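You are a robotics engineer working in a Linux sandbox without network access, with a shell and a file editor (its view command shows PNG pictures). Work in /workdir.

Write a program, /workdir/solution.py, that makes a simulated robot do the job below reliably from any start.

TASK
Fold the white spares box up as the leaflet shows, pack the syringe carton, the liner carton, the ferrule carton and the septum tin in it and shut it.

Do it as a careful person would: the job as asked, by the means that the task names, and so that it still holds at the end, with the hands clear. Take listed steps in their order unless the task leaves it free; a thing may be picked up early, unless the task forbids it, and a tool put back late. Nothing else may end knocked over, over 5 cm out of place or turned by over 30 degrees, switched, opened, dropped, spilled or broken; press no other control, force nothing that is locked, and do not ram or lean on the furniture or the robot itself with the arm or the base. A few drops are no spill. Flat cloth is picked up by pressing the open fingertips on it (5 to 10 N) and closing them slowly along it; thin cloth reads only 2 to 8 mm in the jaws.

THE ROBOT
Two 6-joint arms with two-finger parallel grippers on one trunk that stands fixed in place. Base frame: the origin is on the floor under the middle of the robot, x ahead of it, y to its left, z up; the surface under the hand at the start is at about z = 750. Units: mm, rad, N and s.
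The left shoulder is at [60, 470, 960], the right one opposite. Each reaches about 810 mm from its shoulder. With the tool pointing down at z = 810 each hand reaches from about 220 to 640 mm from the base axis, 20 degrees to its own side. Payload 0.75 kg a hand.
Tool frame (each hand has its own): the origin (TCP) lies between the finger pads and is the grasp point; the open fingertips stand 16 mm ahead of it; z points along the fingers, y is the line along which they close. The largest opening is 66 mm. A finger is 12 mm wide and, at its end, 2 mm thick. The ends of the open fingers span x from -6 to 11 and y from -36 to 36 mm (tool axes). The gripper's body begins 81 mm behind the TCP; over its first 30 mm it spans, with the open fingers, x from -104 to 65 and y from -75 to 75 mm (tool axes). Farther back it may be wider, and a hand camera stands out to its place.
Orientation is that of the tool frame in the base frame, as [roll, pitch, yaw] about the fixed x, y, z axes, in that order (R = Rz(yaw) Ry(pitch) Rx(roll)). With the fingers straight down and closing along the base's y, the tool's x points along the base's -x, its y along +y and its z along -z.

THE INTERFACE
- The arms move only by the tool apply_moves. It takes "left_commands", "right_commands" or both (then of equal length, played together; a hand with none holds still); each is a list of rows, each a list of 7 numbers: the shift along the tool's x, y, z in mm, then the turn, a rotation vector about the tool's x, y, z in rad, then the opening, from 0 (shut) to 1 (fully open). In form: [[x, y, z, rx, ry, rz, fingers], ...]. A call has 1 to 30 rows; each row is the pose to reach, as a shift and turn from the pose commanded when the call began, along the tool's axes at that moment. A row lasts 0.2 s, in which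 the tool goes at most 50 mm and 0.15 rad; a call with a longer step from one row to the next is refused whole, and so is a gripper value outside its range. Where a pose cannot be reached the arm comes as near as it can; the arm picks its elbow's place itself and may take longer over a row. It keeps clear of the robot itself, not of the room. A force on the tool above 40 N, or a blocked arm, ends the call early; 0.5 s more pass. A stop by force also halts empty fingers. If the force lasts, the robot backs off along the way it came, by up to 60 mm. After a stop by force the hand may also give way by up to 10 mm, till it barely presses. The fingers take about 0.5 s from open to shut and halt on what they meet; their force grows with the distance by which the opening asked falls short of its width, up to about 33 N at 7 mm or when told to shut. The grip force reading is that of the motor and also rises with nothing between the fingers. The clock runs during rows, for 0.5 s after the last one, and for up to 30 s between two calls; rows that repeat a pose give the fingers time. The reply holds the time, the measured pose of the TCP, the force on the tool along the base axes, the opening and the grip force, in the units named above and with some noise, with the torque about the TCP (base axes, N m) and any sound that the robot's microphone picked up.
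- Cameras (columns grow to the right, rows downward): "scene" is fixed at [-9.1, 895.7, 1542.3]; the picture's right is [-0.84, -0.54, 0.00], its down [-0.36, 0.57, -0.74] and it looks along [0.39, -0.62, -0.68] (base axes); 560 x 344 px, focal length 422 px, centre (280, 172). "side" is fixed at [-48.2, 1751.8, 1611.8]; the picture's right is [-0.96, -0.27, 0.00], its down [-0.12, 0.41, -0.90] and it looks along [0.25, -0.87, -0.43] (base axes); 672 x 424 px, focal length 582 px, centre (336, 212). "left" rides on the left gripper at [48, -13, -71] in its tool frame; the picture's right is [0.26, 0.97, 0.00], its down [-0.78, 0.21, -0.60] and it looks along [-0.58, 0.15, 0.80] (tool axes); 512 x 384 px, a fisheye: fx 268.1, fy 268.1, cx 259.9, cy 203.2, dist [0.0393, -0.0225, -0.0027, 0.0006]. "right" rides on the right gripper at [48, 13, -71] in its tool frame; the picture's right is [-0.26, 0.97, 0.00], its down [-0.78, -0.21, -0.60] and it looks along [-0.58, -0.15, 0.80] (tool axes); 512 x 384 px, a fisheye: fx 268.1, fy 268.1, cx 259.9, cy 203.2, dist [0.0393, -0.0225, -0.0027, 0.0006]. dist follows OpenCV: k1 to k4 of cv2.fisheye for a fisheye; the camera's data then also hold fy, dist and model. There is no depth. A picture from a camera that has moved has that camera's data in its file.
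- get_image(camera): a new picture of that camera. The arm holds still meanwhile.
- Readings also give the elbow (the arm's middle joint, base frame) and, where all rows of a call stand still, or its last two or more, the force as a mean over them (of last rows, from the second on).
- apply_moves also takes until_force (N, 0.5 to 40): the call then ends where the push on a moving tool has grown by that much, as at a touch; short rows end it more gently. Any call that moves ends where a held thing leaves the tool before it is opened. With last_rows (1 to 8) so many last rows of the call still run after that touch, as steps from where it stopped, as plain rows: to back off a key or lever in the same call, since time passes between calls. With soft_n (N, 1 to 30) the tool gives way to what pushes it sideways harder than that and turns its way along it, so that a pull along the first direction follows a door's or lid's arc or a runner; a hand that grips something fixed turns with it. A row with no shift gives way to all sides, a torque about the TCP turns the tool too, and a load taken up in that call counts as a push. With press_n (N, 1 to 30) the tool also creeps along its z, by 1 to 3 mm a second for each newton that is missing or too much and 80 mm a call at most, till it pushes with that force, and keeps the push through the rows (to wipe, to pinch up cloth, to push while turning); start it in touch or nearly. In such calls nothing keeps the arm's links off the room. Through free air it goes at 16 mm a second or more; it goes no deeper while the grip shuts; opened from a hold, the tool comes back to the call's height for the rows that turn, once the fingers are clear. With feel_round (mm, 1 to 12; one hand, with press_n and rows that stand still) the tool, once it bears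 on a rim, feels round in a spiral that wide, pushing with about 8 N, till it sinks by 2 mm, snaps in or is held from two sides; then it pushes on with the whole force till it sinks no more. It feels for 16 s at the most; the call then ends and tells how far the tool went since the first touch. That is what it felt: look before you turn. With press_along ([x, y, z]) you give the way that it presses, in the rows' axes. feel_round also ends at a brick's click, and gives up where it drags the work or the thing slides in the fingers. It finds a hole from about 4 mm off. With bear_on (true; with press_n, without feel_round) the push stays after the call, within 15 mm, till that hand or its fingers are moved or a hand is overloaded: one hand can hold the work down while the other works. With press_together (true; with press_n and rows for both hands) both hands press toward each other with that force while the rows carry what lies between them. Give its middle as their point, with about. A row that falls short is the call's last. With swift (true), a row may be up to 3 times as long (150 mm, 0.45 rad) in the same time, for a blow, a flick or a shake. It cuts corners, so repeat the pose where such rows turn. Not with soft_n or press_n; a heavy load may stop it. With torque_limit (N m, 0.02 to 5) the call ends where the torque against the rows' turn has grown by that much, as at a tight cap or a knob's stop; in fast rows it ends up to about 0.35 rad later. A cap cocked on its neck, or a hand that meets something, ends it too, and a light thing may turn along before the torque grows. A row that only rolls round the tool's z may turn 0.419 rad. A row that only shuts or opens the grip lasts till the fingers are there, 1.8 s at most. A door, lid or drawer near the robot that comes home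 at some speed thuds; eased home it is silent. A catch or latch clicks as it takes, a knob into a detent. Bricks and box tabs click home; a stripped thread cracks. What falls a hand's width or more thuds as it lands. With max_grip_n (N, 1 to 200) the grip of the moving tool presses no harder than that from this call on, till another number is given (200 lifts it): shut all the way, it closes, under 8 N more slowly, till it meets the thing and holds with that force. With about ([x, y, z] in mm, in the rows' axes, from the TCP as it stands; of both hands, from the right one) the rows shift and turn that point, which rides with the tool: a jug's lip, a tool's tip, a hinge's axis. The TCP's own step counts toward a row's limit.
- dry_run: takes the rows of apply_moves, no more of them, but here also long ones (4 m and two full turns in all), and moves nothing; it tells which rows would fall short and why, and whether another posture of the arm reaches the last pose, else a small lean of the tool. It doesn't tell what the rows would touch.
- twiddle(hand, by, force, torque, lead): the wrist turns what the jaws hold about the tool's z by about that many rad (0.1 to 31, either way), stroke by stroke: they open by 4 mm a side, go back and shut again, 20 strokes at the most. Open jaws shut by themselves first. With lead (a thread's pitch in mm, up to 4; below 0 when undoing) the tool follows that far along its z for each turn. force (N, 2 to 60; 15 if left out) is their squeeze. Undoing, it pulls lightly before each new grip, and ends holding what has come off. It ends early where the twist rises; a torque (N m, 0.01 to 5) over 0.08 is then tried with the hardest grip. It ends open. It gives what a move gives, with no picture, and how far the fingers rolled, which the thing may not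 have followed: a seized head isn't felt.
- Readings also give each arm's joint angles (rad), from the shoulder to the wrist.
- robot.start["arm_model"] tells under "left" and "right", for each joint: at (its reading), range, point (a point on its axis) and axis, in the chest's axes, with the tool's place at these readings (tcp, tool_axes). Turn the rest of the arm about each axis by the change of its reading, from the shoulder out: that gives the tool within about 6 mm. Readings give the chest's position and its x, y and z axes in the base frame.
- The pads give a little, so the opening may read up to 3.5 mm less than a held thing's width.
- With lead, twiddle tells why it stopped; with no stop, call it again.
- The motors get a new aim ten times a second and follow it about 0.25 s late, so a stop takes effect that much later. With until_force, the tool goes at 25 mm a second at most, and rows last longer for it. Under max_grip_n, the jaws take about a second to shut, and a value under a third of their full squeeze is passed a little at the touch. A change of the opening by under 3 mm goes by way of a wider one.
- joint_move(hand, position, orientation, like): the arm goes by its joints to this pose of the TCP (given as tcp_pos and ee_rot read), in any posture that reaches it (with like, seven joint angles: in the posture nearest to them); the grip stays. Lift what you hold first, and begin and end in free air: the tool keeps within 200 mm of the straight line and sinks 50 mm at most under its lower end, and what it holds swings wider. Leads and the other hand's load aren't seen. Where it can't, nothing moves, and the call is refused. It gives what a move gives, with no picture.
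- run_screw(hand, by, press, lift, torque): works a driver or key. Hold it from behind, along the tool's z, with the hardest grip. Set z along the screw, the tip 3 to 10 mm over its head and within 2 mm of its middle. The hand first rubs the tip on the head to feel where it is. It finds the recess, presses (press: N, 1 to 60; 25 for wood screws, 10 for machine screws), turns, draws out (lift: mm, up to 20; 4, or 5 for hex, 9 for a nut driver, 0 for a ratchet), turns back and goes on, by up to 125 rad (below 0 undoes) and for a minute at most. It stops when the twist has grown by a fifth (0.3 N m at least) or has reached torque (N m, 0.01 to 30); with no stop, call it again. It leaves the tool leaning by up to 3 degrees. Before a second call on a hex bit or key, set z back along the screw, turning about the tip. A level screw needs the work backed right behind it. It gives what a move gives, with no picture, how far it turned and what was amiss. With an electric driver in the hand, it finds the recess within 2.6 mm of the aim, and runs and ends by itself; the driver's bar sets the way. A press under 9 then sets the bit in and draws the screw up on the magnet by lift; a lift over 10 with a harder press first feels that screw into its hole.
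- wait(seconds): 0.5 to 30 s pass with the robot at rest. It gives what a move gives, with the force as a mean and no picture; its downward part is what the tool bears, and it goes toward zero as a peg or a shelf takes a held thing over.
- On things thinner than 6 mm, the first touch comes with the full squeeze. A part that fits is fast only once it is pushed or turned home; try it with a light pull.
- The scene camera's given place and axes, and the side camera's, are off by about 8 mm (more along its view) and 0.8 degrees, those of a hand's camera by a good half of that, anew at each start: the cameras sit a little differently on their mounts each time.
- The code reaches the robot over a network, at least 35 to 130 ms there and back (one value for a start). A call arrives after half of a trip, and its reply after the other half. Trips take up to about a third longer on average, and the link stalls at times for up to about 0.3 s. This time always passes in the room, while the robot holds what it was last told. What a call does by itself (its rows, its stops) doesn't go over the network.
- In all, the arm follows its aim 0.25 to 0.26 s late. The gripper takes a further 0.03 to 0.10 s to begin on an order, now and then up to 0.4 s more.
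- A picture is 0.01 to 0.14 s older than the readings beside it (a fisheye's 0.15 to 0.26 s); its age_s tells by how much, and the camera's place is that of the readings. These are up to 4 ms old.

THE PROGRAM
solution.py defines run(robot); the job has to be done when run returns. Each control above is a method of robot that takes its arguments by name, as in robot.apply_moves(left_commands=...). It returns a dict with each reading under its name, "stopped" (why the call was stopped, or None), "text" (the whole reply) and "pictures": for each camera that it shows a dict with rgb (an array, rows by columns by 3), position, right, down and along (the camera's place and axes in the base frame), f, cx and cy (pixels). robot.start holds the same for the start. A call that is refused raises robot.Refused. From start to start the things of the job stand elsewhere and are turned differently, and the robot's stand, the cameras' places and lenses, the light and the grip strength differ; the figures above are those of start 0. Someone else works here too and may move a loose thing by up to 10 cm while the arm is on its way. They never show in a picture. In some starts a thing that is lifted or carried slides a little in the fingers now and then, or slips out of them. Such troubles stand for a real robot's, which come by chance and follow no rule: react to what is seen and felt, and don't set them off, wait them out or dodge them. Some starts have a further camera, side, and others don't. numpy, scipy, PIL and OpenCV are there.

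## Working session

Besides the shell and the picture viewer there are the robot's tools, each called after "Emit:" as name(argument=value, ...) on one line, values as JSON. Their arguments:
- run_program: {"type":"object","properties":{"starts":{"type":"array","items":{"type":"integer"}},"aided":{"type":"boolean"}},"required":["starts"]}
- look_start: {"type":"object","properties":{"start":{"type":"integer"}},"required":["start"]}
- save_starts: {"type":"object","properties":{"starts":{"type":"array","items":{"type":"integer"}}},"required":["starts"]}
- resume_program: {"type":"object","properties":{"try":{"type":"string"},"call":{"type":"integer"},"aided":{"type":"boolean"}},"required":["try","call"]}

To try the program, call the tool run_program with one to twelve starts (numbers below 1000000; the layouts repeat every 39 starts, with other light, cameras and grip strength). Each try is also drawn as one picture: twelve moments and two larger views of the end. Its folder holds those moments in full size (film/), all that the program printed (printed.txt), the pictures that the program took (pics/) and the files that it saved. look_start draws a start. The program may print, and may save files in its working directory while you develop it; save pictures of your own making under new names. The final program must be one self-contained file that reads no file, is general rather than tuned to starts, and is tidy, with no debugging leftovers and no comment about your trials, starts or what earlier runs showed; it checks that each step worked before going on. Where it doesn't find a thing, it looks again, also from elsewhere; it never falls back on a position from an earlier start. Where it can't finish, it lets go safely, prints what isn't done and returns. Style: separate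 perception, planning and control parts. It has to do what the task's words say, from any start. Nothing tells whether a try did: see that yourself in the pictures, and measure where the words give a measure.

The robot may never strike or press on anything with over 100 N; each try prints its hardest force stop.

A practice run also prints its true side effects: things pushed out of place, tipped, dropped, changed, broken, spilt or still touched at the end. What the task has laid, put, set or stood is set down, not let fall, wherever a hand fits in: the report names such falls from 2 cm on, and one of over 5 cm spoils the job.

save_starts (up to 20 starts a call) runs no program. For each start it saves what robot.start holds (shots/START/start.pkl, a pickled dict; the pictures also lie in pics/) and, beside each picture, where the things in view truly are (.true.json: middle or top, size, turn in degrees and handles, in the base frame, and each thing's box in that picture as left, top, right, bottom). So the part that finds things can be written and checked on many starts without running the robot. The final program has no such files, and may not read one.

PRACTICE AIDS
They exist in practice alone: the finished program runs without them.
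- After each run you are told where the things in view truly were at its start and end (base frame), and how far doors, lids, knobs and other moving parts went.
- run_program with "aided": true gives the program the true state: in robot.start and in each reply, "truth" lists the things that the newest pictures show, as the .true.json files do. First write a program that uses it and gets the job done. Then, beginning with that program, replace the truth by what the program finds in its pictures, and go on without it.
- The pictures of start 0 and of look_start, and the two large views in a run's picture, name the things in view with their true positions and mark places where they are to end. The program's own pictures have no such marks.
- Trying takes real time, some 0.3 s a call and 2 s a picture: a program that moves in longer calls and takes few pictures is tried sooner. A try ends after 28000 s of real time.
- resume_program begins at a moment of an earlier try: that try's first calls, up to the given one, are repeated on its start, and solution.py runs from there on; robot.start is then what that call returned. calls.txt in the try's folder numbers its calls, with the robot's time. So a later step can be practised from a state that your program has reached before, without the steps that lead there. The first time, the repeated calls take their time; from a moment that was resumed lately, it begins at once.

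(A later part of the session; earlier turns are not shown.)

```bash
cd /workdir; cat new/f_plan.py; cat new/y_job.py new/z_dev.py; cat mk
```

```text
# =====================================================================================
# Planning: the tool's paths, and places for the box that both arms can work at
# =====================================================================================

TIP_MIDDLE = 2.6                    # the middle of the fingertips along the tool's x
INNER, MIDDLE, OUTER = -1, 0, 1     # which fingertip a point is meant for
DECK_X, DECK_Z = 192.0, 822.0       # front and top of the robot's own deck
FREE_DEPTH = 372.0                  # from the bench's near edge to the leaflet and the glassware
BODY_POINTS = 25                    # the last so many of a hand's points lie on the gripper's body
SLANT = -48.0                       # the right hand's tilt at the front wall


class Step:
    """A pose for the tool to pass, with the fingers' opening in mm (None: as before).
    Where it bears on something, it is to push down with that many newtons."""

    def __init__(self, T, opening=None, push=0.0):
        self.T, self.opening, self.push = T, opening, push

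    def raised(self, mm):
        return Step(pose(None, mm * Z) @ self.T, self.opening)

    def drawn_back(self, mm):
        return Step(self.T @ pose(None, -mm * Z), self.opening)


def xz(x, z):
    return vec(x, 0, z)


def tool_pose(point, along, closing, opening=0.0, finger=MIDDLE, flip=1):
    """The pose that has a fingertip at the point; the OUTER finger is the one on the closing axis' far side."""
    z = unit(along)
    y = flip * unit(np.asarray(closing, float) - z * (z @ closing))
    R = np.c_[np.cross(y, z), y, z]
    return pose(R, np.asarray(point, float) - R @ (TIP_MIDDLE, flip * finger * opening / 2, TIP))


def spring_back(held):
    """The angle at which a crease comes to rest after it was held at an angle."""
    return 0.62 * max(held - 11.0, 0.0)


class Crease:
    """Paths in the plane across a level crease: x leads out along the flat flap and z up, from the hinge's axis.
    A tool with a positive tilt leans over the panel that the flap hangs on; lean tips it along the crease."""

    def __init__(self, floor, name, flip=1, along=0.0, lean=0.0):
        p = PANELS[name]
        across = np.cross(Z, p.outward)
        self.frame = floor @ pose(np.c_[p.outward, across, Z], p.hinge + along * across)
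        self.name, self.length, self.flip, self.lean = name, p.length, flip, lean

    @staticmethod
    def on_flap(angle, r, outside=0.0):
        return xz(r * cos(angle) + outside * sin(angle), r * sin(angle) - outside * cos(angle))

    def tool(self, point, tilt, opening=0.0, finger=MIDDLE):
        along = xz(sin(tilt), -cos(tilt)) * cos(self.lean) + Y * sin(self.lean)
        return self.frame @ tool_pose(point, along, xz(cos(tilt), sin(tilt)), opening, finger, self.flip)

    def step(self, point, tilt, opening=0.0, finger=MIDDLE, push=0.0):
        return Step(self.tool(point, tilt, opening, finger), opening, push)

    def abreast(self, point, tilt, push=0.0):
        """A step with the open fingers side by side along the crease."""
        return Step(self.frame @ tool_pose(point, xz(sin(tilt), -cos(tilt)), Y, flip=self.flip), FULL_OPENING, push)

    def fingertips(self, T, opening):
        """Where the inner and the outer fingertip of a tool's pose lie."""
        return apply(inv(self.frame) @ T, [(TIP_MIDDLE, k * self.flip * opening / 2, TIP) for k in (INNER, OUTER)])


class Grip:
    """A hold on a panel, given as the tool's pose in the blank's flat coordinates."""

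    def __init__(self, floor, angles, name, held):
        self.floor, self.angles, self.name, self.held = floor, dict(angles), name, held

    @classmethod
    def at(cls, floor, angles, name, point, along, flip):
        return cls(floor, angles, name, tool_pose((*point, CARD / 2), (*along, 0), Z, flip=flip))

    @classmethod
    def taken(cls, floor, angles, name, T):
        return cls(floor, angles, name, inv(panel_poses(floor, angles)[name]) @ T)

    def step(self, angles=None, opening=0.0, push=0.0):
        return Step(panel_poses(self.floor, {**self.angles, **(angles or {})})[self.name] @ self.held, opening, push)

    def path(self, *keys, push=0.0):
        """Steps that take the folds from their angles through each set of new ones."""
        steps, last = [], self.angles
        for key in keys:
            count = int(max(abs(key[h] - last[h]) for h in key) / 9) + 1
            steps += [self.step({**last, **{h: last[h] + t * (key[h] - last[h]) for h in key}}, 0.0, push)
                      for t in np.arange(1, count + 1) / count]
            last = {**last, **key}
        return steps


def grips_on(floor, angles, name):
    """The ways to hold an upright side, an ear, a wing or the raised lid's flap, each with its demerit."""
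    panel = PANELS[name]
    s = np.sign(panel.hinge[0])
    if name.startswith("side"):
        ways = [((s * 130, 0), (-s * cos(lean), sin(lean)), abs(lean)) for lean in (0, -15, 15)]
    elif name.startswith("ear"):
        ways = [((s * 128.5, panel.hinge[1] + 39 * panel.outward[1]), (-s, 0), 0)]
    elif name.startswith("wing"):
        ways = [((s * 125.5, 256), (-s * sin(lean), -cos(lean)), abs(lean - 20)) for lean in (0, 10, 20, 30)]
    else:
        ways = [((0, 319), (sin(lean), -cos(lean)), abs(lean)) for lean in (0, -15, 15)]
    return [(Grip.at(floor, angles, name, point, along, flip), cost) for point, along, cost in ways for flip in (1, -1)]


def front_point(front, top, inner, r, outside=0.0):
    """A point of the inner wall, r from its hinge, in the plane across the front wall's crease."""
    return (Crease.on_flap(front, PANELS["front"].length) + Crease.on_flap(front + top, PANELS["top"].length)
            + Crease.on_flap(front + top + inner, r, outside))


def hand_points(opening):
    """Points on the fingers and on the front of the gripper's body, in the tool's frame."""
    fingers = [(x, s * (opening / 2 + y), TIP - back) for s in (-1, 1)
               for x, y, back in ((TIP_MIDDLE, 1, 0), (0, 8, 20), (0, 12, 45), (0, 12, 70))]
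    return np.array(fingers + [(x, y, -81) for x in (-104, -62, -20, 22, 65) for y in (-75, -38, 0, 38, 75)], float)


def box_points(poses, names=NAMES):
    """Points all over the box, or over some of its panels, some 20 mm apart."""
    points = []
    for name in names:
        panel = PANELS[name]
        low, high = panel.outline.min(0), panel.outline.max(0)
        grid = np.meshgrid(*[np.linspace(a, b, int((b - a) / 20) + 2) for a, b in zip(low, high)], [CARD / 2])
        points.append(apply(poses[name], np.stack(grid, -1).reshape(-1, 3)))
    return np.vstack(points)


class Workplace:
    """What stands round the box, and what follows from it for paths and places."""

    def __init__(self):
        self.edge, self.tray = DECK_X, None

    @property
    def far(self):
        return self.edge + FREE_DEPTH

    def has_room_at(self, point):
        """Whether a point lies on the free part of the bench."""
        return self.edge - 25 < point[0] < self.far + 25 and -520 < point[1] < 660

    def level_at(self, point):
        return TRAY_FLOOR if self.tray.beyond([point]).max() < 0 else 0.0

    def clearance(self, arm, step):
        """How far the hand keeps from the deck, the bench, its own arm's foot and the things at the back."""
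        p = apply(step.T, hand_points(step.opening or 0.0))
        deck = np.maximum(p[:, 0] - DECK_X, p[:, 2] - DECK_Z)
        foot = np.linalg.norm(p[:, :2] - arm.chain.shoulder[:2], axis=1) - 105
        back = self.far + 0.55 * (p[:, 2] - TABLE_Z) - p[:, 0]
        return min(deck.min(), foot.min(), back.min(), p[-BODY_POINTS:, 2].min() - TABLE_Z + 10)

    def ease(self, arm, steps):
        """How comfortably an arm follows a path: up to 1, and below 0 where it cannot."""
        q, joints, wrist = arm.posture(steps[0].T), np.pi, np.pi
        for step in steps:
            q = None if q is None else arm.eye.joints(step.T, q)
            if q is None:
                return -2.0
            joints, wrist = min(joints, arm.chain.margin(q), (q[2] - 0.35) / 2), min(wrist, abs(q[4]))
        room = min(self.clearance(arm, step) for step in steps)
        return min((joints - 0.02) / 0.25, 0.3 + wrist / 0.4, room / 15, 1.0)

    def choose(self, arm, ways, path):
        """Of some ways, each with its demerit, the number of the one whose path suits the arm best."""
        merits = [self.ease(arm, path(way)) - cost / 100 for way, cost in ways]
        if max(merits) < -1:
            raise Trouble(f"the {arm.side} arm has no room for the move")
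        return int(np.argmax(merits))

    def clear_of_tray(self, x, y, yaw, half_width, front, gap):
        """The first place from y on at which the box, reaching so far to its front, keeps a gap to the tray."""
        def footprint(y):
            return Patch(apply(flat_pose(x, y, 0, yaw), (0, (100 - front) / 2, 0)), yaw, (2 * half_width, 100 + front, 0))

        while self.tray and self.tray.gap(footprint(y)) < gap:
            y += 2.0
        return x, y, yaw

    def place_for_right_side(self, yaw):
        """The flat blank can be dragged, but not turned."""
        reach = box_points(panel_poses(flat_pose(0, 0, 0, yaw), {}))[:, 0].max()
        return self.clear_of_tray(min(min(self.edge + 170, 420) + max(yaw - 12, 0), self.far - reach - 5), 290, yaw, 130, 192, 10)

    def place_for_left_side(self):
        return self.clear_of_tray(np.clip(self.edge + 175, 425, 440), 305, 0.0, 130, 192, 10)

    def place_for_ears(self):
        x = np.clip(self.edge + 165, 400, self.far - 148)
        return self.clear_of_tray(x, x - 110, 0.0, 110, 192, 10)

    def place_for_front(self, angle):
        """A place as near to the right arm as the tray allows, with the front wall at an angle."""
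        x, front, gap = (382, 192, 32) if angle < 13 else (362, 85 + 26 / np.tan(np.radians(angle)), 8)
        return self.clear_of_tray(max(self.edge + 112, x), 235, -10.0, 93, front, gap)

    def place_for_lid(self):
        return self.clear_of_tray(np.clip(self.edge + 135, 390, self.far - 138), 225, -5.0, 93, 85, 12)

    def place_for_closing(self):
        return self.clear_of_tray(max(self.edge + 108, 345), 215, -5.0, 93, 85, 8)


def way_through_air(arm, target, obstacles):
    """Steps to a target with the joints turning evenly, lifted where the hand would come near the box or the bench."""
    q0, q1 = arm.q_aim, arm.posture(target.T)
    if arm.chain.margin(q1) < 0.01:
        raise Trouble(f"the {arm.side} arm cannot reach {target.T[:3, 3].round()}")
    count = int(max(np.abs(q1 - q0).max() / 0.12, np.linalg.norm(target.T[:3, 3] - arm.aim.T[:3, 3]) / 18)) + 1
    poses = [arm.eye.tool(q0 + t * (q1 - q0)) for t in np.linspace(0, 1, count + 1)]
    hand, needed = hand_points(max(target.opening, arm.aim.opening)), []
    if arm.load is not None:
        hand = np.vstack([hand, arm.load])
    for T in poses:
        p = apply(T, hand)
        near = np.linalg.norm(p[:, None, :2] - obstacles[None, :, :2], axis=2) < 32
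        below = np.where(near, obstacles[None, :, 2] + 14, TABLE_Z + 45).max(1, initial=TABLE_Z + 45)
        needed.append(T[2, 3] + (below - p[:, 2]).max())
    needed = ndimage.maximum_filter1d(needed, 3)
    heights = np.minimum(np.maximum.accumulate(needed), np.maximum.accumulate(needed[::-1])[::-1])
    return [Step(T, arm.aim.opening if k == 0 else target.opening).raised(max(h - T[2, 3], 0.0))
            for k, (T, h) in enumerate(zip(poses, heights))] + [target]


class Hold:
    """A way to hold a thing from above: across its width or its length, with the fingers tilted in their own plane."""

    def __init__(self, size, across, tilt):
        self.width, self.tilt = size[across], tilt
        turn = rot(Z, 0 if across else 90)
        along = turn @ xz(sin(tilt), -cos(tilt))
        height = max(size[2] - 22, 4.5) + 4.8 * sin(abs(tilt))
        self.T = tool_pose(height * Z + 8 * along * (1, 1, 0), along, turn @ Y)

    def step(self, patch, turn, opening):
        """The hold on a thing that lies as the patch does, or turned into itself."""
        return Step(patch.pose @ pose(rot(Z, turn)) @ self.T, opening)

    def around(self, patch, turn, gap):
        return self.step(patch, turn, min(self.width + 2 * gap, FULL_OPENING))


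class Packing:
    """Where things are to go and how they are held, given the box and where the other things lie."""

    WALLS = [((0, -78), (183, 10)), ((-62, 78), (60, 8)), ((62, 78), (60, 8)), ((-92, 0), (4, 163)), ((92, 0), (4, 163))]
    FINGER = [(0, 2.4, 5), (8, 5.6, 7), (15, 8.5, 9), (30, 14.6, 13), (48, 19, 14), (70, 24, 15)]

    def __init__(self, bench, poses, others):
        self.bench, self.floor, self.others = bench, poses["floor"], others
        self.walls = [self.in_box(middle, 0, (*size, 55), 0.0) for middle, size in self.WALLS]
        self.inside = self.in_box((0, 2), 0, (180, 150, 55), 0.0)
        self.lid = box_points(poses, ("lid", "wing_l", "wing_r", "flap"))

    def in_box(self, middle, yaw, size, base=CARD):
        return Patch(apply(self.floor, (*middle, 0)), yaw_of(self.floor) + yaw, size, base)

    def room(self, step):
        """How far the hand keeps from the box and the other things."""
        fingers = [(k * x, s * (step.opening / 2 + y), TIP - back) for back, y, x in self.FINGER for k in (-1, 0, 1) for s in (-1, 1)]
        points = apply(step.T, np.vstack([fingers, hand_points(step.opening)[-BODY_POINTS:]]))
        to_lid = np.linalg.norm(points[:, None] - self.lid, axis=2).min() - 14
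        return min([to_lid] + [block.distance(points).min() for block in self.walls + self.others])

    def best_turn(self, arm, thing, hold, patch, gap):
        """Of the turns of a thing into itself the one that suits the arm best, after its merit."""
        def merit(turn):
            step = hold.around(patch, turn, gap)
            ease = self.bench.ease(arm, [step, step.raised(75)])
            return ease if ease < 0 else min(ease, 0.8 + min(self.room(step), 2) / 10)

        return max((merit(turn), turn) for turn in range(0, 360, 18 if thing.is_round else 180))

    def transfer(self, arm, thing, origin, goal):
        """The best way to take a thing to a goal: merit, hold, turn at the origin, turn at the goal."""
        ways = []
        for across in (1,) if thing.is_round or origin.size[0] > 56 else (1, 0):
            for tilt in (0, -10, 10, -20, 20, -30, 30, -40, 40):
                hold = Hold(origin.size, across, tilt)
                taking, setting = self.best_turn(arm, thing, hold, origin, 6), self.best_turn(arm, thing, hold, goal, 2.5)
                ways.append((min(taking[0], setting[0]) - abs(tilt) / 100, hold, taking[1], setting[1]))
        return max(ways, key=lambda way: way[0])

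    def slot(self, thing, size):
        """A thing's place in the box: its own slot, or the nearest free one, or else on top of the others."""
        shifts = sorted(itertools.product(range(-100, 101, 4), repeat=2), key=lambda d: np.hypot(*d))
        for shift in shifts:
            middle = np.add(thing.slot, shift)
            if np.all(np.abs(middle - (0, 8)) + np.divide(size[:2], 2) <= (82, 64)):
                patch = self.in_box(middle, 0, size)
                if all(patch.gap(other) > 1 for other in self.others):
                    return patch
        patch = self.in_box((0, 0), 0, size)
        patch.base = max(other.base + other.size[2] for other in self.others if patch.gap(other) < 2)
        return patch

    def handover(self, arms, thing, origin):
        """A free place, on the tray or beside it, to which the one arm can bring a thing for the other."""
        spots = itertools.product(np.arange(self.bench.edge + 40, 480, 15), range(-100, 141, 15), range(0, 180, 30))
        tray, best = self.bench.tray, (-np.inf, None)
        for x, y, yaw in sorted(spots, key=lambda s: np.hypot(s[0] - 330, 1.5 * (s[1] - 10))):
            spot = origin.at((x, y), yaw, self.bench.level_at((x, y, 0)))
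            on_level = spot.corners()[:, 0].min() > self.bench.edge + 15 and (tray.holds(spot, 18) or tray.gap(spot) > 18)
            if on_level and all(spot.gap(other) > 16 for other in self.others) and self.inside.gap(spot) > 40:
                there = self.transfer(arms[0], thing, origin, spot)[0]
                merit = there if there < best[0] else min(there, self.transfer(arms[1], thing, spot, self.slot(thing, origin.size))[0])
                best = max(best, (merit, spot), key=lambda option: option[0])
                if merit > 0.45:
                    break
        if best[0] < 0:
            raise Trouble(f"no place to hand the {thing.name} over")
        return best[1]


class Closing:
    """Steps of both hands for shutting the lid, in the box's plane of symmetry."""

    def __init__(self, floor, angles):
        self.floor, self.slope = floor, angles["back"] + 0.75 * angles["lid"]

    def behind(self, y, z, tilt, finger=INNER):
        """The open left hand, one finger above the other; the lower one is the inner."""
        T = tool_pose((0, y, z), (0, -sin(tilt), -cos(tilt)), (0, -cos(tilt), sin(tilt)), FULL_OPENING, finger, -1)
        return Step(self.floor @ T, FULL_OPENING)

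    def in_front(self, y, z, tilt=50, push=0.0):
        """The open right hand, its fingers abreast."""
        T = tool_pose((0, y, z), (0, sin(tilt), -cos(tilt)), X, flip=-1)
        return Step(self.floor @ T, FULL_OPENING, push)

    def on_flap(self, lid, flap, gap=0.0):
        T = panel_poses(pose(), {"back": 90, "lid": lid, "flap": flap})["flap"]
        outward = -T[:3, 2]
        return self.in_front(*(apply(T, (0, 318, 0)) + outward * (gap + 4.8 * abs(outward @ (0, cos(50), sin(50)))))[1:])

    def pushing_up(self):
        """The upper finger slides down the lid's back till the back wall stands; then the hand tips the lid over."""
        def under_lid(slope, r):
            y, z = Crease.on_flap(slope, r, 4)[::2]
            return self.behind(81.5 + y, z, 55 if slope < 60 else 58, OUTER)

        start = self.slope - 10
        sliding = [under_lid(slope, r) for slope, r in ((60, 163), (72, 143)) if slope > start + 2]
        return ([under_lid(start - 4, 235), under_lid(start, 228), under_lid(start + 2, 188)] + sliding + [under_lid(85, 118)]
                + [self.behind(y, 35, tilt) for y, tilt in ((100, 58), (86, 58), (85, 48), (85, 39))])


# =====================================================================================
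# The job
# =====================================================================================

def stages(robot, bench):
    survey, folder, front, lid, packer = (part(robot, bench) for part in (Survey, Folder, FrontWall, Lid, Packer))
    return [("cameras", survey.settle_cameras), ("blank", survey.find_blank), ("edge", survey.find_edge), ("tray", survey.find_tray),
            ("ears", folder.fold_sides_and_ears), ("front", front.fold), ("back", lid.raise_back), ("wings", lid.fold_wings_and_flap),
            ("pack", packer.pack), ("shut", lid.shut)]


import pickle, time, sys, os, traceback
np.set_printoptions(suppress=True, linewidth=200)
SHORT = {'left side': 'side_l', 'right side': 'side_r', 'front wall': 'front', 'wall top': 'top', 'inner wall': 'inner', 'back wall': 'back', 'lid': 'lid', 'lid flap': 'flap',
         'left lid wing': 'wing_l', 'right lid wing': 'wing_r', 'left front ear': 'ear_lf', 'left back ear': 'ear_lb', 'right front ear': 'ear_rf', 'right back ear': 'ear_rb'}
LONG = {v: k for k, v in SHORT.items()}
ABBR = dict(side_l='sl', side_r='sr', front='f', top='t', inner='i', back='b', lid='l', flap='fl', wing_l='wl', wing_r='wr', ear_lf='lf', ear_lb='lb', ear_rf='rf', ear_rb='rb')
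START = int(os.getcwd().split('start')[-1].split('_')[0]) if 'start' in os.getcwd() else 0
V = START // 39
class Logged:
    def __init__(s, robot):
        s._r = robot; s.start = robot.start; s.Refused = robot.Refused; s.log = [('start', {}, robot.start)]; s.truth = {}; s.n = 0; s.clock = 0; s.cpu = 0; s.shown = {}
        s.take(robot.start)
    def take(s, r):
        s.clock = r.get('clock', s.clock)
        for t in r.get('truth') or []:
            s.truth[t['name'].replace('white spares box', 'box').replace('box ', '')] = (s.n, t)
    def __getattr__(s, k):
        f = getattr(s._r, k)
        def g(**a):
            r = f(**a); s.n += 1; s.log.append((k, a, r if k == 'get_image' else {**r, 'pictures': None})); s.take(r); return r
        return g
def where(depth=2):
    names = []
    for f in traceback.extract_stack()[:-depth][::-1]:
        if f.name not in ('_took', '_play', 'move_both', 'move', 'travel', '<lambda>', 'took', 'open', 'press', 'see_box', 'seen') and len(names) < 2: names.append(f.name)
    return '<'.join(names)
def tstr(L):
    b = L.truth.get('box'); out = ''
    if b: out = f"{b[1]['centre'][0]:.0f},{b[1]['centre'][1]:.0f},{b[1]['centre'][2] - 751:.0f},y{b[1]['yaw']:.0f}" + ('' if b[0] == L.n else '?')
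    for k, h in SHORT.items():
        if k in L.truth:
            a = round(L.truth[k][1]['now'])
            if a != L.shown.get(h, 0): out += f" {ABBR[h]}={a}"; L.shown[h] = a
    return out
def instrument(R):
    L, tr = R.robot, R.tracker; took, see = R._took, tr.see_box; last = {}
    def _took(reply):
        took(reply); B = inv(tr.floor()); s = ''
        for arm in R.arms.values():
            p = apply(B @ arm.pose, (2.6, 0, TIP)); key = (*p.round(0), round(arm.width))
            if key != last.get(arm.side) or arm.aim.push: s += f"{arm.side[0].upper()}({p[0]:.0f},{p[1]:.1f},{p[2]:.1f} w{arm.width:.1f} g{arm.squeeze:.0f} F{arm.force[2]:.0f}) "
            last[arm.side] = key
        print(L.n, f"{L.clock:.0f}s", where(), s + '|', tstr(L), *[l for l in reply['text'].split('\n') if l.startswith('heard')], ('STOP ' + reply['stopped'][:90]) if reply['stopped'] else '')
    def seen(view, side, near, guesses=({},)):
        pickle.dump(dict(x=tr.belief.x, P=tr.belief.P, side=side, near=near, guesses=guesses, n=L.n), open(f'see_{L.n}.pkl', 'wb'))
        t = time.process_time(); ok = see(view, side, near, guesses); B = tr.floor(); s = ''
        b = L.truth.get('box')
        if b: s = f"d({B[0, 3] - b[1]['centre'][0]:.0f},{B[1, 3] - b[1]['centre'][1]:.0f},y{yaw_of(B) - b[1]['yaw']:.0f})"
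        for h, a in tr.angles().items():
            t0 = L.truth.get(LONG[h]); true = t0[1]['now'] if t0 else None
            if h in guesses[0] or (true is not None and abs(a - true) > 4): s += f" {ABBR[h]}{a:.0f}" + (f"/{true:.0f}" + ('' if t0[0] == L.n else '?') + ('!!' if abs(a - true) > 4 else '') if t0 else '')
        print(L.n, 'SEE', where(), side[0], 'ok' if ok else 'FAIL', f"{tr.quality[0]:.0f} {tr.quality[1]:.2f} {time.process_time() - t:.1f}s at {B[0, 3]:.0f},{B[1, 3]:.0f},y{yaw_of(B):.0f}", s); return ok
    R._took, tr.see_box = _took, seen
    global find_thing
    find = find_thing
    def found(shot, thing, bench):
        fit = find(shot, thing, bench); t = L.truth.get(thing.name)
        if fit and where().split('<')[0] != 'survey' or fit and fit[1] < 4: print(L.n, 'THING', thing.name[:4], fit[0].middle.round(), f"y{fit[0].yaw % 180:.0f} w{fit[0].size[1]:.0f} m{fit[1]:.1f}", t and (fit[0].middle - t[1]['centre'][:2]).round(), t and f"z{t[1]['centre'][2]:.0f} tilt{t[1].get('tilt')}", apply(inv(tr.floor()), (*fit[0].middle, 0))[:2].round())
        return fit
    find_thing = found
    pick = Packer.pick
    def picked(s, arm, thing, hold, turn):
        print(L.n, 'PICK', arm.side, thing.name, 'width', hold.width, 'tilt', round(np.degrees(np.arccos(-hold.T[2, 2]))), 'turn', turn); return pick(s, arm, thing, hold, turn)
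    Packer.pick = picked
def save_state(R, bench, tag):
    d = dict(x=R.tracker.belief.x, P=R.tracker.belief.P, start={k: v for k, v in R.robot.start.items() if k != 'pictures'}, truth=R.robot.truth, n=R.robot.n, clicks=R.clicks,
             edge=bench.edge, tray=bench.tray and (bench.tray.middle, bench.tray.yaw, bench.tray.size),
             arms={s: dict(command=a.command, aim=(a.aim.T, a.aim.opening, a.aim.push), q_aim=a.q_aim, way=a.way, learnt=a.learnt) for s, a in R.arms.items()})
    pickle.dump(d, open(f'state_{tag}.pkl', 'wb')); print('STATE', tag, 'call', R.robot.n, f"{R.robot.clock:.0f}s cpu {time.process_time():.0f} real {time.time() - T0:.0f}")
def load_state(L, path):
    d = pickle.load(open(path, 'rb')); now = L.start; L.start = {**d['start'], **now}; R = Robot(L); bench = Workplace()
    R.tracker.belief.x, R.tracker.belief.P = d['x'], d['P']; L.truth = {**d['truth'], **L.truth}; L.n = d['n']; R.clicks = d['clicks']
    bench.edge, bench.tray = d['edge'], d['tray'] and Patch(*d['tray'])
    for s, a in R.arms.items():
        a.__dict__.update(d['arms'][s]); a.aim = Step(*a.aim)
    return R, bench
RESUME, LAST, T0 = None, None, time.time()
def run(robot):
    global RESUME, LAST
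    sys.stdout = open('more.txt', 'w', buffering=1)
    if isinstance(RESUME, dict): RESUME = None if robot.start['clock'] < 1 else RESUME[START]
    if isinstance(LAST, tuple): LAST = LAST[bool(RESUME)]
    L = Logged(robot); R, bench = load_state(L, RESUME) if RESUME else (Robot(L), Workplace()); instrument(R)
    todo = stages(R, bench); tags = [t for t, _ in todo]
    if RESUME: todo = todo[tags.index(RESUME.split('state_')[1][:-4]) + 1:]
    try:
        for tag, stage in todo:
            stage(); save_state(R, bench, tag)
            if tag == 'tray':
                t = L.truth.get('grey picking tray'); print('BENCH edge', round(bench.edge), 'tray', bench.tray.middle, bench.tray.yaw, t and (t[1]['centre'], t[1]['yaw'] % 180))
            if tag == LAST: break
        print('DONE')
    except Trouble as e: print('TROUBLE', e)
    except Exception: print('CRASH', traceback.format_exc())
    finally: pickle.dump(L.log, open('log.pkl', 'wb'))
#!/bin/bash
# mk [python lines to append]
cd /workdir; cat new/[a-y]_*.py new/z_dev.py > solution.py; for l in "$@"; do if [ -f "$l" ]; then cat "$l"; else echo "$l"; fi; done >> solution.py; python3 -m py_compile solution.py && echo ok
```

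```bash
cd /workdir; cat new/g_arm.py new/h_work.py
```

```text
# =====================================================================================
# Control: true poses become rows, with the joints' lag and the wanted push allowed for
# =====================================================================================

class Arm:
    """One arm. Friction keeps each joint short of its command, by an amount that is learnt on the way."""

    GIVE = vec(0, 1 / 520e3, 1 / 450e3, 0, 0, 0)    # rad per N mm

    def __init__(self, start, side, chain, eye):
        self.side, self.chain, self.eye = side, chain, eye
        self.read(start)
        self.command = chain.forward(self.q)
        self.aim = Step(self.pose, FULL_OPENING)
        self.q_aim, self.way, self.learnt = self.q.copy(), np.zeros(6), np.zeros((2, 6))
        self.load = None        # the outline of what it carries, in the tool's frame

    def read(self, reply):
        T = pose(Rotation.from_euler("xyz", reply[self.side + "_ee_rot"]).as_matrix(), reply[self.side + "_tcp_pos"])
        rough = np.array(reply[self.side + "_joint angles"])[Chain.USED]
        fine = self.chain.inverse(T, rough)
        self.q = fine if fine is not None and np.abs(fine - rough).max() < 0.02 else rough
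        self.width = reply[self.side + "_grip_width"]
        self.squeeze = reply[self.side + "_gripper_force"]
        self.force, self.torque = (np.array(reply[self.side + key]) for key in ("_wrist_force", "_wrist_torque"))

    @property
    def pose(self):
        return self.eye.tool(self.q)

    def halted(self):
        """After a stop the commanded pose is the measured one."""
        self.command, self.q_aim, self.aim = self.chain.forward(self.q), self.q, Step(self.pose, self.aim.opening)

    def _shares(self):
        return np.array([1 + self.way, 1 - self.way]) / 2

    def lag(self, q):
        """By how much (rad) each joint stays off its command, for the way in which it last moved."""
        weight = self.eye.loads(q)[0]
        usual = np.array([[-2.5, 4, -6, -3, 0, -3], [2.2, 6.5 * weight, 8, 3, 6, 3]]) / 1000
        return ((usual + self.learnt) * self._shares()).sum(0)

    def bend(self, q, step):
        """By how much (rad) the joints must be aimed beyond a step for the tool to push down there."""
        return -step.push * self.chain.jacobian(q, apply(step.T, TIP * Z))[2] * self.GIVE

    def learn(self, gain):
        self.learnt += gain * self._shares() * np.clip(self.q - self.q_aim, -0.015, 0.015)

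    def posture(self, T):
        """The joints for a pose, with the wrist bent the usual way if its limits allow; None out of reach."""
        q = self.eye.joints(T, np.zeros(6))
        if q is None:
            return None
        flipped = self.eye.joints(T, q * (1, 1, 1, 1, -1, 1) - np.pi * np.sign(q) * (0, 0, 0, 1, 0, 1))
        return max((wrap(p, 2 * np.pi) for p in (q, flipped)), key=lambda p: min(self.chain.margin(p), 0.5) + 0.2 * (p[4] > 0))

    def sample(self, steps, speed, turn):
        """Steps for single rows, at speed mm and turn degrees a second at the most."""
        rows, last = [], self.aim
        for step in steps:
            opening = last.opening if step.opening is None else step.opening
            move = to_six(inv(last.T) @ step.T)
            shift = np.linalg.norm(step.T[:3, 3] - last.T[:3, 3]) + 0.4 * abs(step.push - last.push)
            seconds = max(shift / speed, np.degrees(np.linalg.norm(move[3:])) / turn)
            n = max(1, int(np.ceil(seconds / 0.2 - 1e-6)))
            rows += [Step(blend(last.T, step.T, t), opening if opening == 0 else last.opening + t * (opening - last.opening),
                          last.push + t * (step.push - last.push)) for t in np.arange(1, n + 1) / n]
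            last = rows[-1]
        return rows

    def commands(self, steps):
        """The poses to command and the openings, one for each step."""
        planned, q = [], self.q_aim
        for step in steps:
            q = self.eye.joints(step.T, q)
            if self.chain.margin(q) < 0.01:
                raise Trouble(f"the {self.side} arm cannot reach {step.T[:3, 3].round()}")
            planned.append(q)
        out = []
        for step, q in zip(steps, planned):
            self.way = np.clip(self.way + (q - self.q_aim) / 0.0015, -1, 1)
            if step.push > 2:
                self.way[1] = 1
            out.append((self.chain.forward(q - self.lag(q) + self.bend(q, step)), step.opening))
            self.q_aim, self.aim = q, step
        return out


class Robot:
    """Both arms and their cameras."""

    def __init__(self, robot):
        self.robot = robot
        chains = {side: Chain(robot.start, side) for side in ("left", "right")}
        self.tracker = Tracker(chains)
        self.arms = {side: Arm(robot.start, side, chains[side], self.tracker.eyes[side]) for side in chains}
        self.left, self.right = self.arms["left"], self.arms["right"]
        self.reply, self.clicks = robot.start, 0

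    def _took(self, reply):
        self.reply = reply
        self.clicks += sum(line.count("click") for line in reply["text"].split("\n") if line.startswith("heard"))
        for arm in self.arms.values():
            arm.read(reply)

    def _play(self, plans, carrying=False, **options):
        """Sends each arm's commanded poses, in calls of at most 30 rows. Card that leaves the jaws ends a call,
        and the rest is then sent anew; that is trouble only while something is carried."""
        length = max(len(p) for p in plans.values())
        rows = self._rows({arm: p + p[-1:] * (length - len(p)) for arm, p in plans.items()})
        while True:
            total = len(next(iter(rows.values())))
            n = -(-total // -(-total // 30))
            call = {arm.side + "_commands": [[*map(float, to_six(inv(arm.command) @ T)), float(np.clip(w / FULL_OPENING, 0, 1))]
                                             for T, w in r[:n]] for arm, r in rows.items()}
            self._took(self.robot.apply_moves(**call, **options))
            stopped = self.reply["stopped"]
            if stopped and (carrying or "left the tool" not in stopped or any(arm.load is not None for arm in plans)):
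                for arm in self.arms.values():
                    arm.halted()
                raise Trouble(stopped)
            if stopped:
                n = max(0, int(re.search(r"row (\d+)", stopped + " row 1").group(1)) - 2)
                for arm in self.arms.values():
                    rows.setdefault(arm, [(arm.command, arm.aim.opening)] * total)
                    arm.command = arm.chain.forward(arm.q)
                rows = self._rows({arm: r[n:] for arm, r in rows.items()})
                continue
            for arm, r in rows.items():
                arm.command = r[n - 1][0]
            for line in self.reply["text"].split("\n"):
                if "out of reach" in line:
                    raise Trouble(line)
            if n == total:
                break
            rows = {arm: r[n:] for arm, r in rows.items()}
        for arm in plans:
            arm.q_aim = arm.chain.inverse(arm.chain.forward(arm.q_aim), arm.q)

    @staticmethod
    def _rows(plans):
        """Splits commanded poses into steps that are short enough for a row."""
        rows = {arm: [] for arm in plans}
        for k in range(len(next(iter(plans.values())))):
            before = {arm: p[k - 1][0] if k else arm.command for arm, p in plans.items()}
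            moves = [to_six(inv(before[arm]) @ p[k][0]) for arm, p in plans.items()]
            n = int(max(max(np.linalg.norm(m[:3]) / 46, np.linalg.norm(m[3:]) / 0.14) for m in moves)) + 1
            for arm, p in plans.items():
                rows[arm] += [(blend(before[arm], p[k][0], t), p[k][1]) for t in np.arange(1, n + 1) / n]
        return rows

    def move(self, arm, steps, speed=150, turn=35, rest=0, **options):
        self.move_both({arm: steps}, speed, turn, rest, **options)

    def move_both(self, paths, speed=150, turn=35, rest=0, late=False, **options):
        """With late, the fingers get their orders a row later, and so keep in step with the slower arm."""
        plans = {}
        for arm, steps in paths.items():
            rows = arm.sample(steps, speed, turn)
            if late:
                rows = [Step(now.T, before.opening, now.push) for before, now in zip([arm.aim] + rows, rows)] + rows[-1:]
            plans[arm] = arm.commands(rows + rows[-1:] * rest)
        self._play(plans, **options)

    def travel(self, arm, steps, speed=200, turn=38, rest=1, **options):
        """A move that ends in free air, where the joints' lag shows."""
        self.move(arm, steps, speed, turn, rest, **options)
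        arm.learn(0.5)

    def go(self, arm, step):
        """Goes to a step through free air, over the box."""
        panels = NAMES if arm.load is None else ("floor", "front", "top", "side_l", "side_r")
        self.travel(arm, way_through_air(arm, step, box_points(self.tracker.poses(), panels)), speed=220, turn=40)

    def press(self, arm, step, force, push):
        """Pushes down on something, harder until the force is felt. step gives the step for a push."""
        self.move(arm, [step(push)], speed=25, rest=1)
        for _ in range(4):
            if arm.force[2] > force - 2:
                break
            push += min(force - arm.force[2], 8)
            self.move(arm, [step(push)], speed=25, rest=1)
        return push

    def insist(self, arm, step, most, speed=30, **options):
        """Goes to a step against something that yields, by aiming up to so many mm beyond it."""
        beyond = np.zeros(3)
        for _ in range(4):
            self.move(arm, [Step(pose(None, beyond) @ step.T, step.opening, step.push)], speed=speed, rest=1, **options)
            short = step.T[:3, 3] - arm.pose[:3, 3]
            if np.linalg.norm(short) < 3 or np.linalg.norm(beyond) > most - 1:
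                break
            beyond += short
            beyond *= min(1, most / np.linalg.norm(beyond))

    def open(self, arm, opening, rest=2):
        """Moves the fingers alone."""
        self.move(arm, [Step(arm.aim.T, opening, arm.aim.push)], rest=rest)

    def grip_anew(self, arm):
        """Shut fingers halt on what they first meet; if that has yielded since, they must ease off to shut further."""
        self.move(arm, [Step(arm.aim.T, opening, arm.aim.push) for opening in (arm.width + 0.5, 0)], rest=2)

    def wait(self, seconds):
        self._took(self.robot.wait(seconds=seconds))

    def jump(self, arm, T):
        """Goes to a pose by the joints, which also makes the commanded pose known."""
        q = arm.eye.joints(T, arm.q)
        arm.command = arm.chain.forward(q)
        self._took(self.robot.joint_move(hand=arm.side, position=arm.command[:3, 3].tolist(),
                                         orientation=Rotation.from_matrix(arm.command[:3, :3]).as_euler("xyz").tolist(),
                                         like=np.insert(q, 2, 0.0).tolist()))
        arm.q_aim, arm.aim = q, Step(T, arm.aim.opening)

    def picture(self, arm):
        return View(self.robot.get_image(camera=arm.side)["pictures"][arm.side])

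    def shot(self, arm):
        view = self.picture(arm)
        return Shot(view, self.tracker.camera(view, arm.side, arm.q))


# =====================================================================================
# Control: looking, moving the box about, and trying again
# =====================================================================================

class Worker:
    """What all parts of the job need."""

    PARKED = {"left": tool_pose((400, 330, 1010), -Z, Y), "right": tool_pose((330, -380, 960), -Z, Y)}

    def __init__(self, robot, bench):
        self.robot, self.bench = robot, bench
        self.tracker, self.left, self.right = robot.tracker, robot.left, robot.right

    @property
    def floor(self):
        return self.tracker.floor()

    def angle(self, name):
        return self.tracker.angles()[name]

    def in_box(self, point, along, closing, opening=FULL_OPENING, finger=MIDDLE, flip=1, push=0.0):
        """A step given in the frame of the box's floor."""
        return Step(self.floor @ tool_pose(point, along, closing, opening, finger, flip), opening, push)

    def park(self, arm):
        if np.linalg.norm(arm.aim.T[:3, 3] - self.PARKED[arm.side][:3, 3]) > 5:
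            self.robot.go(arm, Step(self.PARKED[arm.side], FULL_OPENING))

    def over_box(self, y=0, height=190):
        return self.in_box((10, y, height), (-0.25, 0, -1), Y)

    def look(self, arm, stand, moved=4.0, guesses=None, **folds):
        """Finds the box and its folds from the step that stand gives for the box's place. It tries each of the guesses,
        or some angles for each fold that is named. Where the box is not seen, or has been moved, it looks again."""
        guesses = guesses or [dict(zip(folds, angles)) for angles in itertools.product(*folds.values())]
        self.tracker.box_may_move(moved, moved / 3)
        others = [lambda: stand().drawn_back(45)] + [lambda y=y: self.over_box(y, 230) for y in (0, 90, -60) if arm is self.left]
        view = stand
        for _ in range(8):
            self.robot.go(arm, Step(view().T, stand().opening))
            before = self.floor
            if self.tracker.see_box(self.robot.picture(arm), arm.side, arm.q, guesses):
                if view is stand and np.abs(self.floor - before)[:3, 3].max() < 15:
                    return
                view = stand
            elif others:
                self.tracker.box_may_move(6, 2)
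                view = others.pop(0)
            else:
                break
        raise Trouble("the box cannot be made out")

    def let_go(self):
        """Frees both hands from whatever they touch, and lifts them."""
        for arm in (self.left, self.right):
            arm.halted()
            away = Step(arm.pose, min(arm.width + 20, FULL_OPENING))
            steps = [away.raised(2), away.raised(2), away.drawn_back(45).raised(15)] if arm.pose[2, 3] < TABLE_Z + 200 else [away]
            for step in steps:
                try:
                    self.robot.move(arm, [step], speed=60, rest=1)
                except Trouble:
                    continue
        for arm in (self.left, self.right):
            self.robot.jump(arm, arm.pose)
        self.tracker.box_may_move(10, 3)

    def until(self, done, action, tries, aim, act_first=False):
        """Repeats an action till a check finds that it has worked."""
        for attempt in range(tries + 1):
            try:
                if not (act_first and attempt == 0) and done():
                    return
                if attempt < tries:
                    action()
            except Trouble as trouble:
                print(f"Trying again to {aim}: {trouble}")
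                self.let_go()
        raise Trouble(f"could not {aim}")

    def take(self, name, path, **folds):
        """Takes hold of a panel with the left hand, in the way that suits a path best."""
        def grips():
            return grips_on(self.floor, self.tracker.angles(), name)

        def stand(grip):
            return grip.step(opening=40).drawn_back(60)

        way = self.bench.choose(self.left, grips(), lambda grip: [stand(grip)] + path(grip))
        self.look(self.left, lambda: stand(grips()[way][0]), **folds)
        grip = grips()[way][0]
        self.robot.travel(self.left, [grip.step(opening=26).drawn_back(mm) for mm in (35, 0)], speed=80)
        self.robot.open(self.left, 0)
        if not 0.7 < self.left.width < 5:
            raise Trouble(f"no hold on {name}")
        return grip

    def release(self, arm, opening=22, back=60):
        self.robot.open(arm, opening, rest=1)
        self.robot.move(arm, [arm.aim.drawn_back(back)])

    def is_at(self, place, mm=12):
        return np.linalg.norm(self.floor[:2, 3] - place[:2]) < mm and abs(yaw_of(self.floor) - place[2]) < mm / 2

    def drag(self, place):
        """Shifts the box to a place with the fingertips pressed on its floor."""
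        arm, robot = self.left, self.robot
        self.look(arm, lambda: self.in_box((0, 0, 90), -Z, Y))
        robot.travel(arm, [self.in_box((0, 0, CARD + 7), -Z, Y)])
        robot.move(arm, [self.in_box((0, 0, CARD), -Z, Y, push=18)], speed=25, rest=1)
        start, shift = arm.pose[:2, 3], place[:2] - self.floor[:2, 3]
        aim = arm.aim.T
        for _ in range(3):
            short = np.r_[shift - (arm.pose[:2, 3] - start), 0]
            if np.abs(short).max() > 5:
                aim = pose(None, short) @ aim
                robot.move(arm, [Step(aim, push=18)], speed=50, rest=1)
        self.tracker.place_box(*self.floor[:2, 3] + arm.pose[:2, 3] - start, yaw_of(self.floor), 8, 2)
        robot.move(arm, [self.in_box((0, 0, CARD), -Z, Y, push=9), self.in_box((0, 0, 80), -Z, Y)])

    def slide(self, place):
        """Slides the box to a place by an upright side; where the hand can hold none, it drags it."""
        def path(grip):
            goal = flat_pose(*place[:2], grip.floor[2, 3] + 1, place[2])
            shift = [blend(pose(None, Z) @ grip.floor, goal, t) @ inv(grip.floor) for t in np.linspace(0, 1, 6)]
            return [Step(T @ grip.step().T, 0) for T in shift]

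        def ease(name):
            return max(self.bench.ease(self.left, path(grip)) for grip, _ in grips_on(self.floor, self.tracker.angles(), name))

        side = next((name for name in ("side_r", "side_l") if self.angle(name) > 60 and ease(name) > 0.1), None)
        if side is None:
            self.drag(place)
        else:
            self.robot.move(self.left, path(self.take(side, path)), speed=90, turn=20, rest=1, carrying=True)
            self.tracker.place_box(*place, 4, 2)
            self.release(self.left)
        self.look(self.left, lambda: self.over_box(height=130))

    def bring_to(self, place, mm=12):
        self.until(lambda: self.is_at(place, mm), lambda: self.slide(place), 3, "move the box")


class Survey(Worker):
    """Finds the blank, the bench's edge and the tray, and learns how the left hand truly lies."""

    def settle_cameras(self):
        for arm in (self.left, self.right):
            view = View(self.robot.robot.start["pictures"][arm.side])
            for shift in ((30, 0, -20), (60, 30, -50), (0, -40, -50), None):
                if self.tracker.see_fingers(view, arm.side, arm.width) or shift is None:
                    break
                self.robot.jump(arm, pose(None, shift) @ arm.pose)
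                view = self.robot.picture(arm)

    def find_blank(self):
        arm, tracker = self.left, self.tracker
        for x, y in ((370, 300), (390, 230), (400, 380), (430, 300)):
            self.robot.jump(arm, tool_pose((x, y, 1000), (-0.3, 0, -1), Y))
            self.robot.move(arm, [arm.aim], rest=1)
            view = self.robot.picture(arm)
            tracker.find_blank(view, arm.side, arm.q)
            tracker.box_may_move(6, 1)
            if tracker.see_box(view, arm.side, arm.q):
                break
        else:
            raise Trouble("the box's blank was not found")
        tracker.box_may_move(20, 3)
        for stand in (((0, 60, 130), (-0.4, 0, -1), Y), ((-20, 0, 90), (0, -0.3, -1), (-1, 0.5, 0)),
                      ((20, 0, 90), (0, 0.4, -1), X), ((0, -30, 90), -Z, (0.5, 1, 0))):
            if self.bench.ease(arm, [self.in_box(*stand)]) > 0:
                self.look(arm, lambda: self.in_box(*stand), moved=0.0)

    def find_edge(self):
        for x, y in ((370, 270), (400, 200), (420, 330)):
            self.robot.go(self.left, Step(tool_pose((x, y, 960), (-0.65, 0, -1), Y), FULL_OPENING))
            edge = find_bench_edge(self.robot.shot(self.left), y)
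            if edge is not None:
                hidden_by_deck = edge < DECK_X + 15
                self.bench.edge = DECK_X - 12 if hidden_by_deck else edge + 6
                return
        raise Trouble("the bench's edge was not found")

    def find_tray(self):
        shots = []
        self.park(self.right)
        for stands in (((430, 190), (380, 70)), ((470, 90), (340, 0))):
            for x, y in stands:
                self.robot.go(self.left, Step(tool_pose((x, y, 950), (0, -0.1, -1), (1, -0.3, 0)), FULL_OPENING))
                shots.append(self.robot.shot(self.left))
            self.bench.tray = find_tray(shots)
            if self.bench.tray:
                return
        raise Trouble("the tray was not found")
```

```bash
cd /workdir; cat tr; cat tq; echo; W=200 ./tr 089 236 674 720 | cut -c1-200; echo; W=200 ./tr 088 3 494 540
```

```text
#!/bin/bash
# tr RUN START FROM TO
awk -v a=$3 -v b=$4 '($1+0>=a && $1+0<=b) {p=1} ($1+0>b) {p=0} p' /workdir/runs/$1_start$2/more.txt | sed -E "${KEEPR:-s/R\([^)]*w6[56][^)]*\) //}; s/<[a-z_]*//" | cut -c1-${W:-140}
#!/usr/bin/env python3
# tq RUN START FROM TO : compact trace
import sys,re,os
run,start,a,b=sys.argv[1],sys.argv[2],int(sys.argv[3]),int(sys.argv[4])
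W=int(os.environ.get('W',150)); SKIP=os.environ.get('SKIP','go let_go jump wait release').split()
on=False; last={}; box=None; carry={}
for line in open(f'/workdir/runs/{run}_start{start}/more.txt'):
    line=line.rstrip(); m=re.match(r'(\d+) ',line)
    if m: on=a<=int(m.group(1))<=b
    if not on: continue
    m=re.match(r'(\d+) \d+s (\w+)\S* (.*)\| (\S*)(.*)',line)
    if not m:
        line=re.sub(r' at \d+,-?\d+,y-?\d+','',line); line=re.sub(r' \d+\.\ds','',line); line=line.replace('look<','').replace(' ok','')
        print(line[:W]); continue
    n,name,hands,bx,rest=m.groups(); out=''
    angles=dict(re.findall(r'(\w+)=(-?\d+)',rest.split('STOP')[0])); carry.update(angles); rest=re.sub(r' ?\w+=-?\d+','',rest)
    if name in SKIP and 'STOP' not in rest and 'heard' not in rest: continue
    for h,x,y,z,w,g,F in re.findall(r'([LR])\((\S+),(\S+),(\S+) w(\S+) g(\S+) F(\S+)\)',hands):
        v=[float(t) for t in (x,y,z,w,F)]
        if h not in last or max(abs(p-q)*k for p,q,k in zip(v,last[h],(1,1,1,1,.5)))>2.4:
            last[h]=v; out+=f"{h}({v[0]:.0f},{v[1]:.0f},{v[2]:.0f} w{v[3]:.0f}"+(f" g{g}" if float(g)>1 else '')+f" F{F}) "
    v=[float(t) for t in re.findall(r'-?\d+',bx)]
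    if v and (box is None or max(abs(p-q) for p,q in zip(v,box))>2): box=v; out+='@'+bx+' '
    out+=' '.join(f'{k}{v}' for k,v in carry.items() if k not in os.environ.get('HIDE','sl rf lb rb').split()); carry={}
    rest=re.sub(r'stopped in row \d+ ','',rest).replace('the force on the tool passed its limit','force')[:40]
    if out.strip() or rest.strip(): print((f'{n} {name[:9]} {out}{rest}')[:W])

674 THING syri [389. 185.] y169 w30 m1.4 [-1.  1.] z763 tilt0 [ -0. -33.]
674 THING line [359. 233.] y178 w36 m0.6 [-2.  1.] z762 tilt0 [-38.   9.]
674 THING ferr [402. 270.] y172 w36 m1.5 [-1.  3.] z762 tilt0 [-1. 52.]
674 THING sept [442. 224.] y94 w44 m0.2 [-1.  2.] z763 tilt0 [46. 14.]
STATE pack call 674 1448s cpu 171 real 1720
675 1451s go L(0,-20.7,215.6 w66.0 g0 F-0) | 396,215,0,y-10 
676 SEE look l ok 23 0.82 0.3s at 396,218,y-10 d(0,3,y-0) t83/78!! i95/101!!
677 1455s go L(-2,-20.1,216.0 w66.0 g0 F-1) | 396,215,0,y-10 
678 1459s go L(-2,-20.2,216.6 w66.0 g0 F-1) | 396,215,0,y-10 
679 1461s close | 396,215,0,y-10 
680 1462s close L(-3,-20.1,217.0 w66.0 g0 F-1) | 397,217,0,y-10 
681 1468s go L(-2,294.1,99.8 w66.0 g0 F4) | 396,218,0,y-10 
682 1473s close L(1,71.2,66.0 w65.8 g0 F-4) | 397,218,2,y-10 b=91 l=37 
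683 1476s close L(10,75.2,70.4 w65.3 g0 F12) | 403,213,0,y-11 l=39 wr=87 lf=91 lb=107 rf=91 rb=107 
684 1478s close L(7,59.9,70.8 w65.8 g0 F5) | 395,196,0,y-13 l=36 lf=90 lb=101 rb=101 
685 1479s close | 395,195,0,y-13 lb=100 rf=90 
686 1482s close L(6,59.3,70.0 w65.8 g0 F4) | 395,195,0,y-13 l=37 
687 1484s close L(7,56.9,68.7 w65.8 g0 F10) | 395,190,0,y-13 l=39 rb=100 
688 1486s close L(9,54.6,68.0 w65.8 g0 F9) | 395,182,0,y-13 
689 1488s close L(9,54.5,68.1 w65.8 g0 F8) | 395,182,0,y-13 
690 1490s close L(11,53.0,67.1 w65.8 g0 F17) | 395,174,0,y-13 
691 1491s close L(12,52.5,67.3 w65.7 g0 F15) | 395,173,0,y-13 
692 1494s close L(12,52.0,67.5 w65.7 g0 F13) | 395,173,0,y-13 
693 1497s close L(-2,82.8,157.9 w65.8 g0 F-8) | 387,147,0,y-11 b=62 l=22 fl=55 
694 1501s close L(-1,83.0,159.3 w65.8 g0 F-7) | 387,147,0,y-11 wr=85 
695 1505s wait L(0,83.3,160.9 w65.8 g0 F-5) | 387,147,0,y-11 i=102 
696 1508s go L(0,39.5,232.7 w65.8 g0 F-6) | 387,147,0,y-11 l=18 
697 SEE look l ok 11 0.83 6.8s at 420,331,y-11 d(33,184,y0) t83/78!! i95/102!! b88/62?!! l87/19!! fl54/55 lb93/100?!! rb94/100?!! wr90/85!!
698 1517s go L(1,39.0,229.4 w65.8 g0 F2) | 387,147,0,y-11 l=19 
699 SEE look l ok 4 0.62 2.0s at 394,195,y-11 d(7,48,y0) t83/78!! i95/102!! b90/62?!! l85/19!! lb92/100?!! rb94/100?!! wr90/85!!
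700 1522s go L(1,41.6,230.3 w65.8 g0 F-5) | 387,147,0,y-11 
701 SEE look l FAIL 2 0.53 2.1s at 394,195,y-11 d(7,48,y0) t83/78!! i95/102!! b90/62?!! l85/19!! lb92/100?!! rb94/100?!! wr90/85!!
702 1526s go L(11,40.2,274.2 w65.8 g0 F-8) | 387,147,0,y-11 lb=92 rb=95 
703 SEE look l ok 9 0.79 2.0s at 392,183,y-11 d(5,36,y0) t83/78!! i95/102!! b91/62?!! l86/19?!! wr90/85?!!
704 1530s go L(2,39.0,231.6 w65.8 g0 F4) | 387,147,0,y-11 
705 SEE look l ok 9 0.85 0.2s at 393,183,y-11 d(6,36,y0) t83/78!! i95/102!! b91/62?!! l86/19!! wr90/85!!
STATE shut call 705 1530s cpu 184 real 1833
DONE

494 1006s go L(-2,-0.1,150.8 w66.0 g0 F-2) | 389,228,0,y-9 
495 SEE look l ok 26 0.90 0.3s at 388,231,y-8 d(-1,3,y1)
496 THING syri [378. 199.] y171 w30 m1.1 [-2.  2.] z763 tilt0 [ -6. -32.]
496 THING line [357. 249.] y174 w36 m0.6 [-2.  2.] z762 tilt0 [-33.  15.]
496 THING ferr [400. 284.] y172 w36 m1.4 [-1.  3.] z762 tilt0 [ 4. 56.]
496 THING sept [434. 235.] y4 w44 m0.2 [-1.  2.] z763 tilt0 [45. 12.]
STATE pack call 496 1006s cpu 15 real 221
497 1008s go L(-1,-21.4,213.5 w66.0 g0 F2) | 389,228,0,y-9 
498 SEE look l ok 32 0.93 0.3s at 388,231,y-8 d(-1,3,y1)
499 1013s go L(-2,-20.8,213.4 w66.0 g0 F1) | 389,228,0,y-9 
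500 1016s go L(-2,-21.0,213.6 w66.0 g0 F-0) | 389,228,0,y-9 
501 1018s close | 389,228,0,y-9 
502 1019s close | 389,228,0,y-9 
503 1025s go L(-0,304.2,90.7 w66.0 g0 F4) | 389,228,0,y-9 
504 1031s close L(4,71.4,65.9 w66.0 g0 F-5) | 389,227,1,y-9 b=91 l=34 
505 1033s close L(5,61.9,59.6 w66.0 g0 F-4) | 390,226,0,y-9 l=59 wr=87 
506 1035s close L(5,60.1,59.7 w66.2 g0 F-4) | 389,224,0,y-8 l=58 
507 1037s close | 389,224,0,y-8 fl=59 
508 1040s close L(4,59.8,59.7 w66.2 g0 F-4) | 390,229,0,y-8 b=87 l=67 fl=105 
509 1041s close L(4,58.1,58.5 w66.2 g0 F-1) | 390,229,0,y-8 b=89 l=69 fl=112 
510 1043s close L(5,56.5,55.0 w66.1 g0 F-2) | 390,229,0,y-8 b=90 l=75 fl=114 
511 1045s close L(5,55.3,56.5 w66.2 g0 F-2) | 390,228,0,y-9 l=74 fl=97 
512 1047s close L(4,52.3,49.0 w66.2 g0 F-1) | 389,227,0,y-9 b=91 l=86 fl=94 wr=88 
513 1048s close | 389,226,0,y-9 
514 1050s close L(5,50.9,49.6 w66.2 g0 F-2) | 389,226,0,y-9 b=90 l=91 fl=89 rb=93 
515 1054s close L(-1,81.7,159.9 w66.2 g0 F-7) | 389,226,0,y-9 sl=90 sr=90 l=92 fl=88 
516 1058s close L(0,81.7,161.0 w66.2 g0 F-7) | 389,226,0,y-9 b=89 lb=92 rb=92 
517 1062s wait L(1,81.9,162.4 w66.2 g0 F-5) | 389,226,0,y-9 
518 1065s go L(-1,39.7,230.2 w66.2 g0 F-4) | 389,226,0,y-9 
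519 SEE look l ok 11 0.96 1.9s at 389,237,y-9 d(-0,11,y0) b100/89?!! l84/92!! fl59/88!!
STATE shut call 519 1065s cpu 18 real 287
DONE
```

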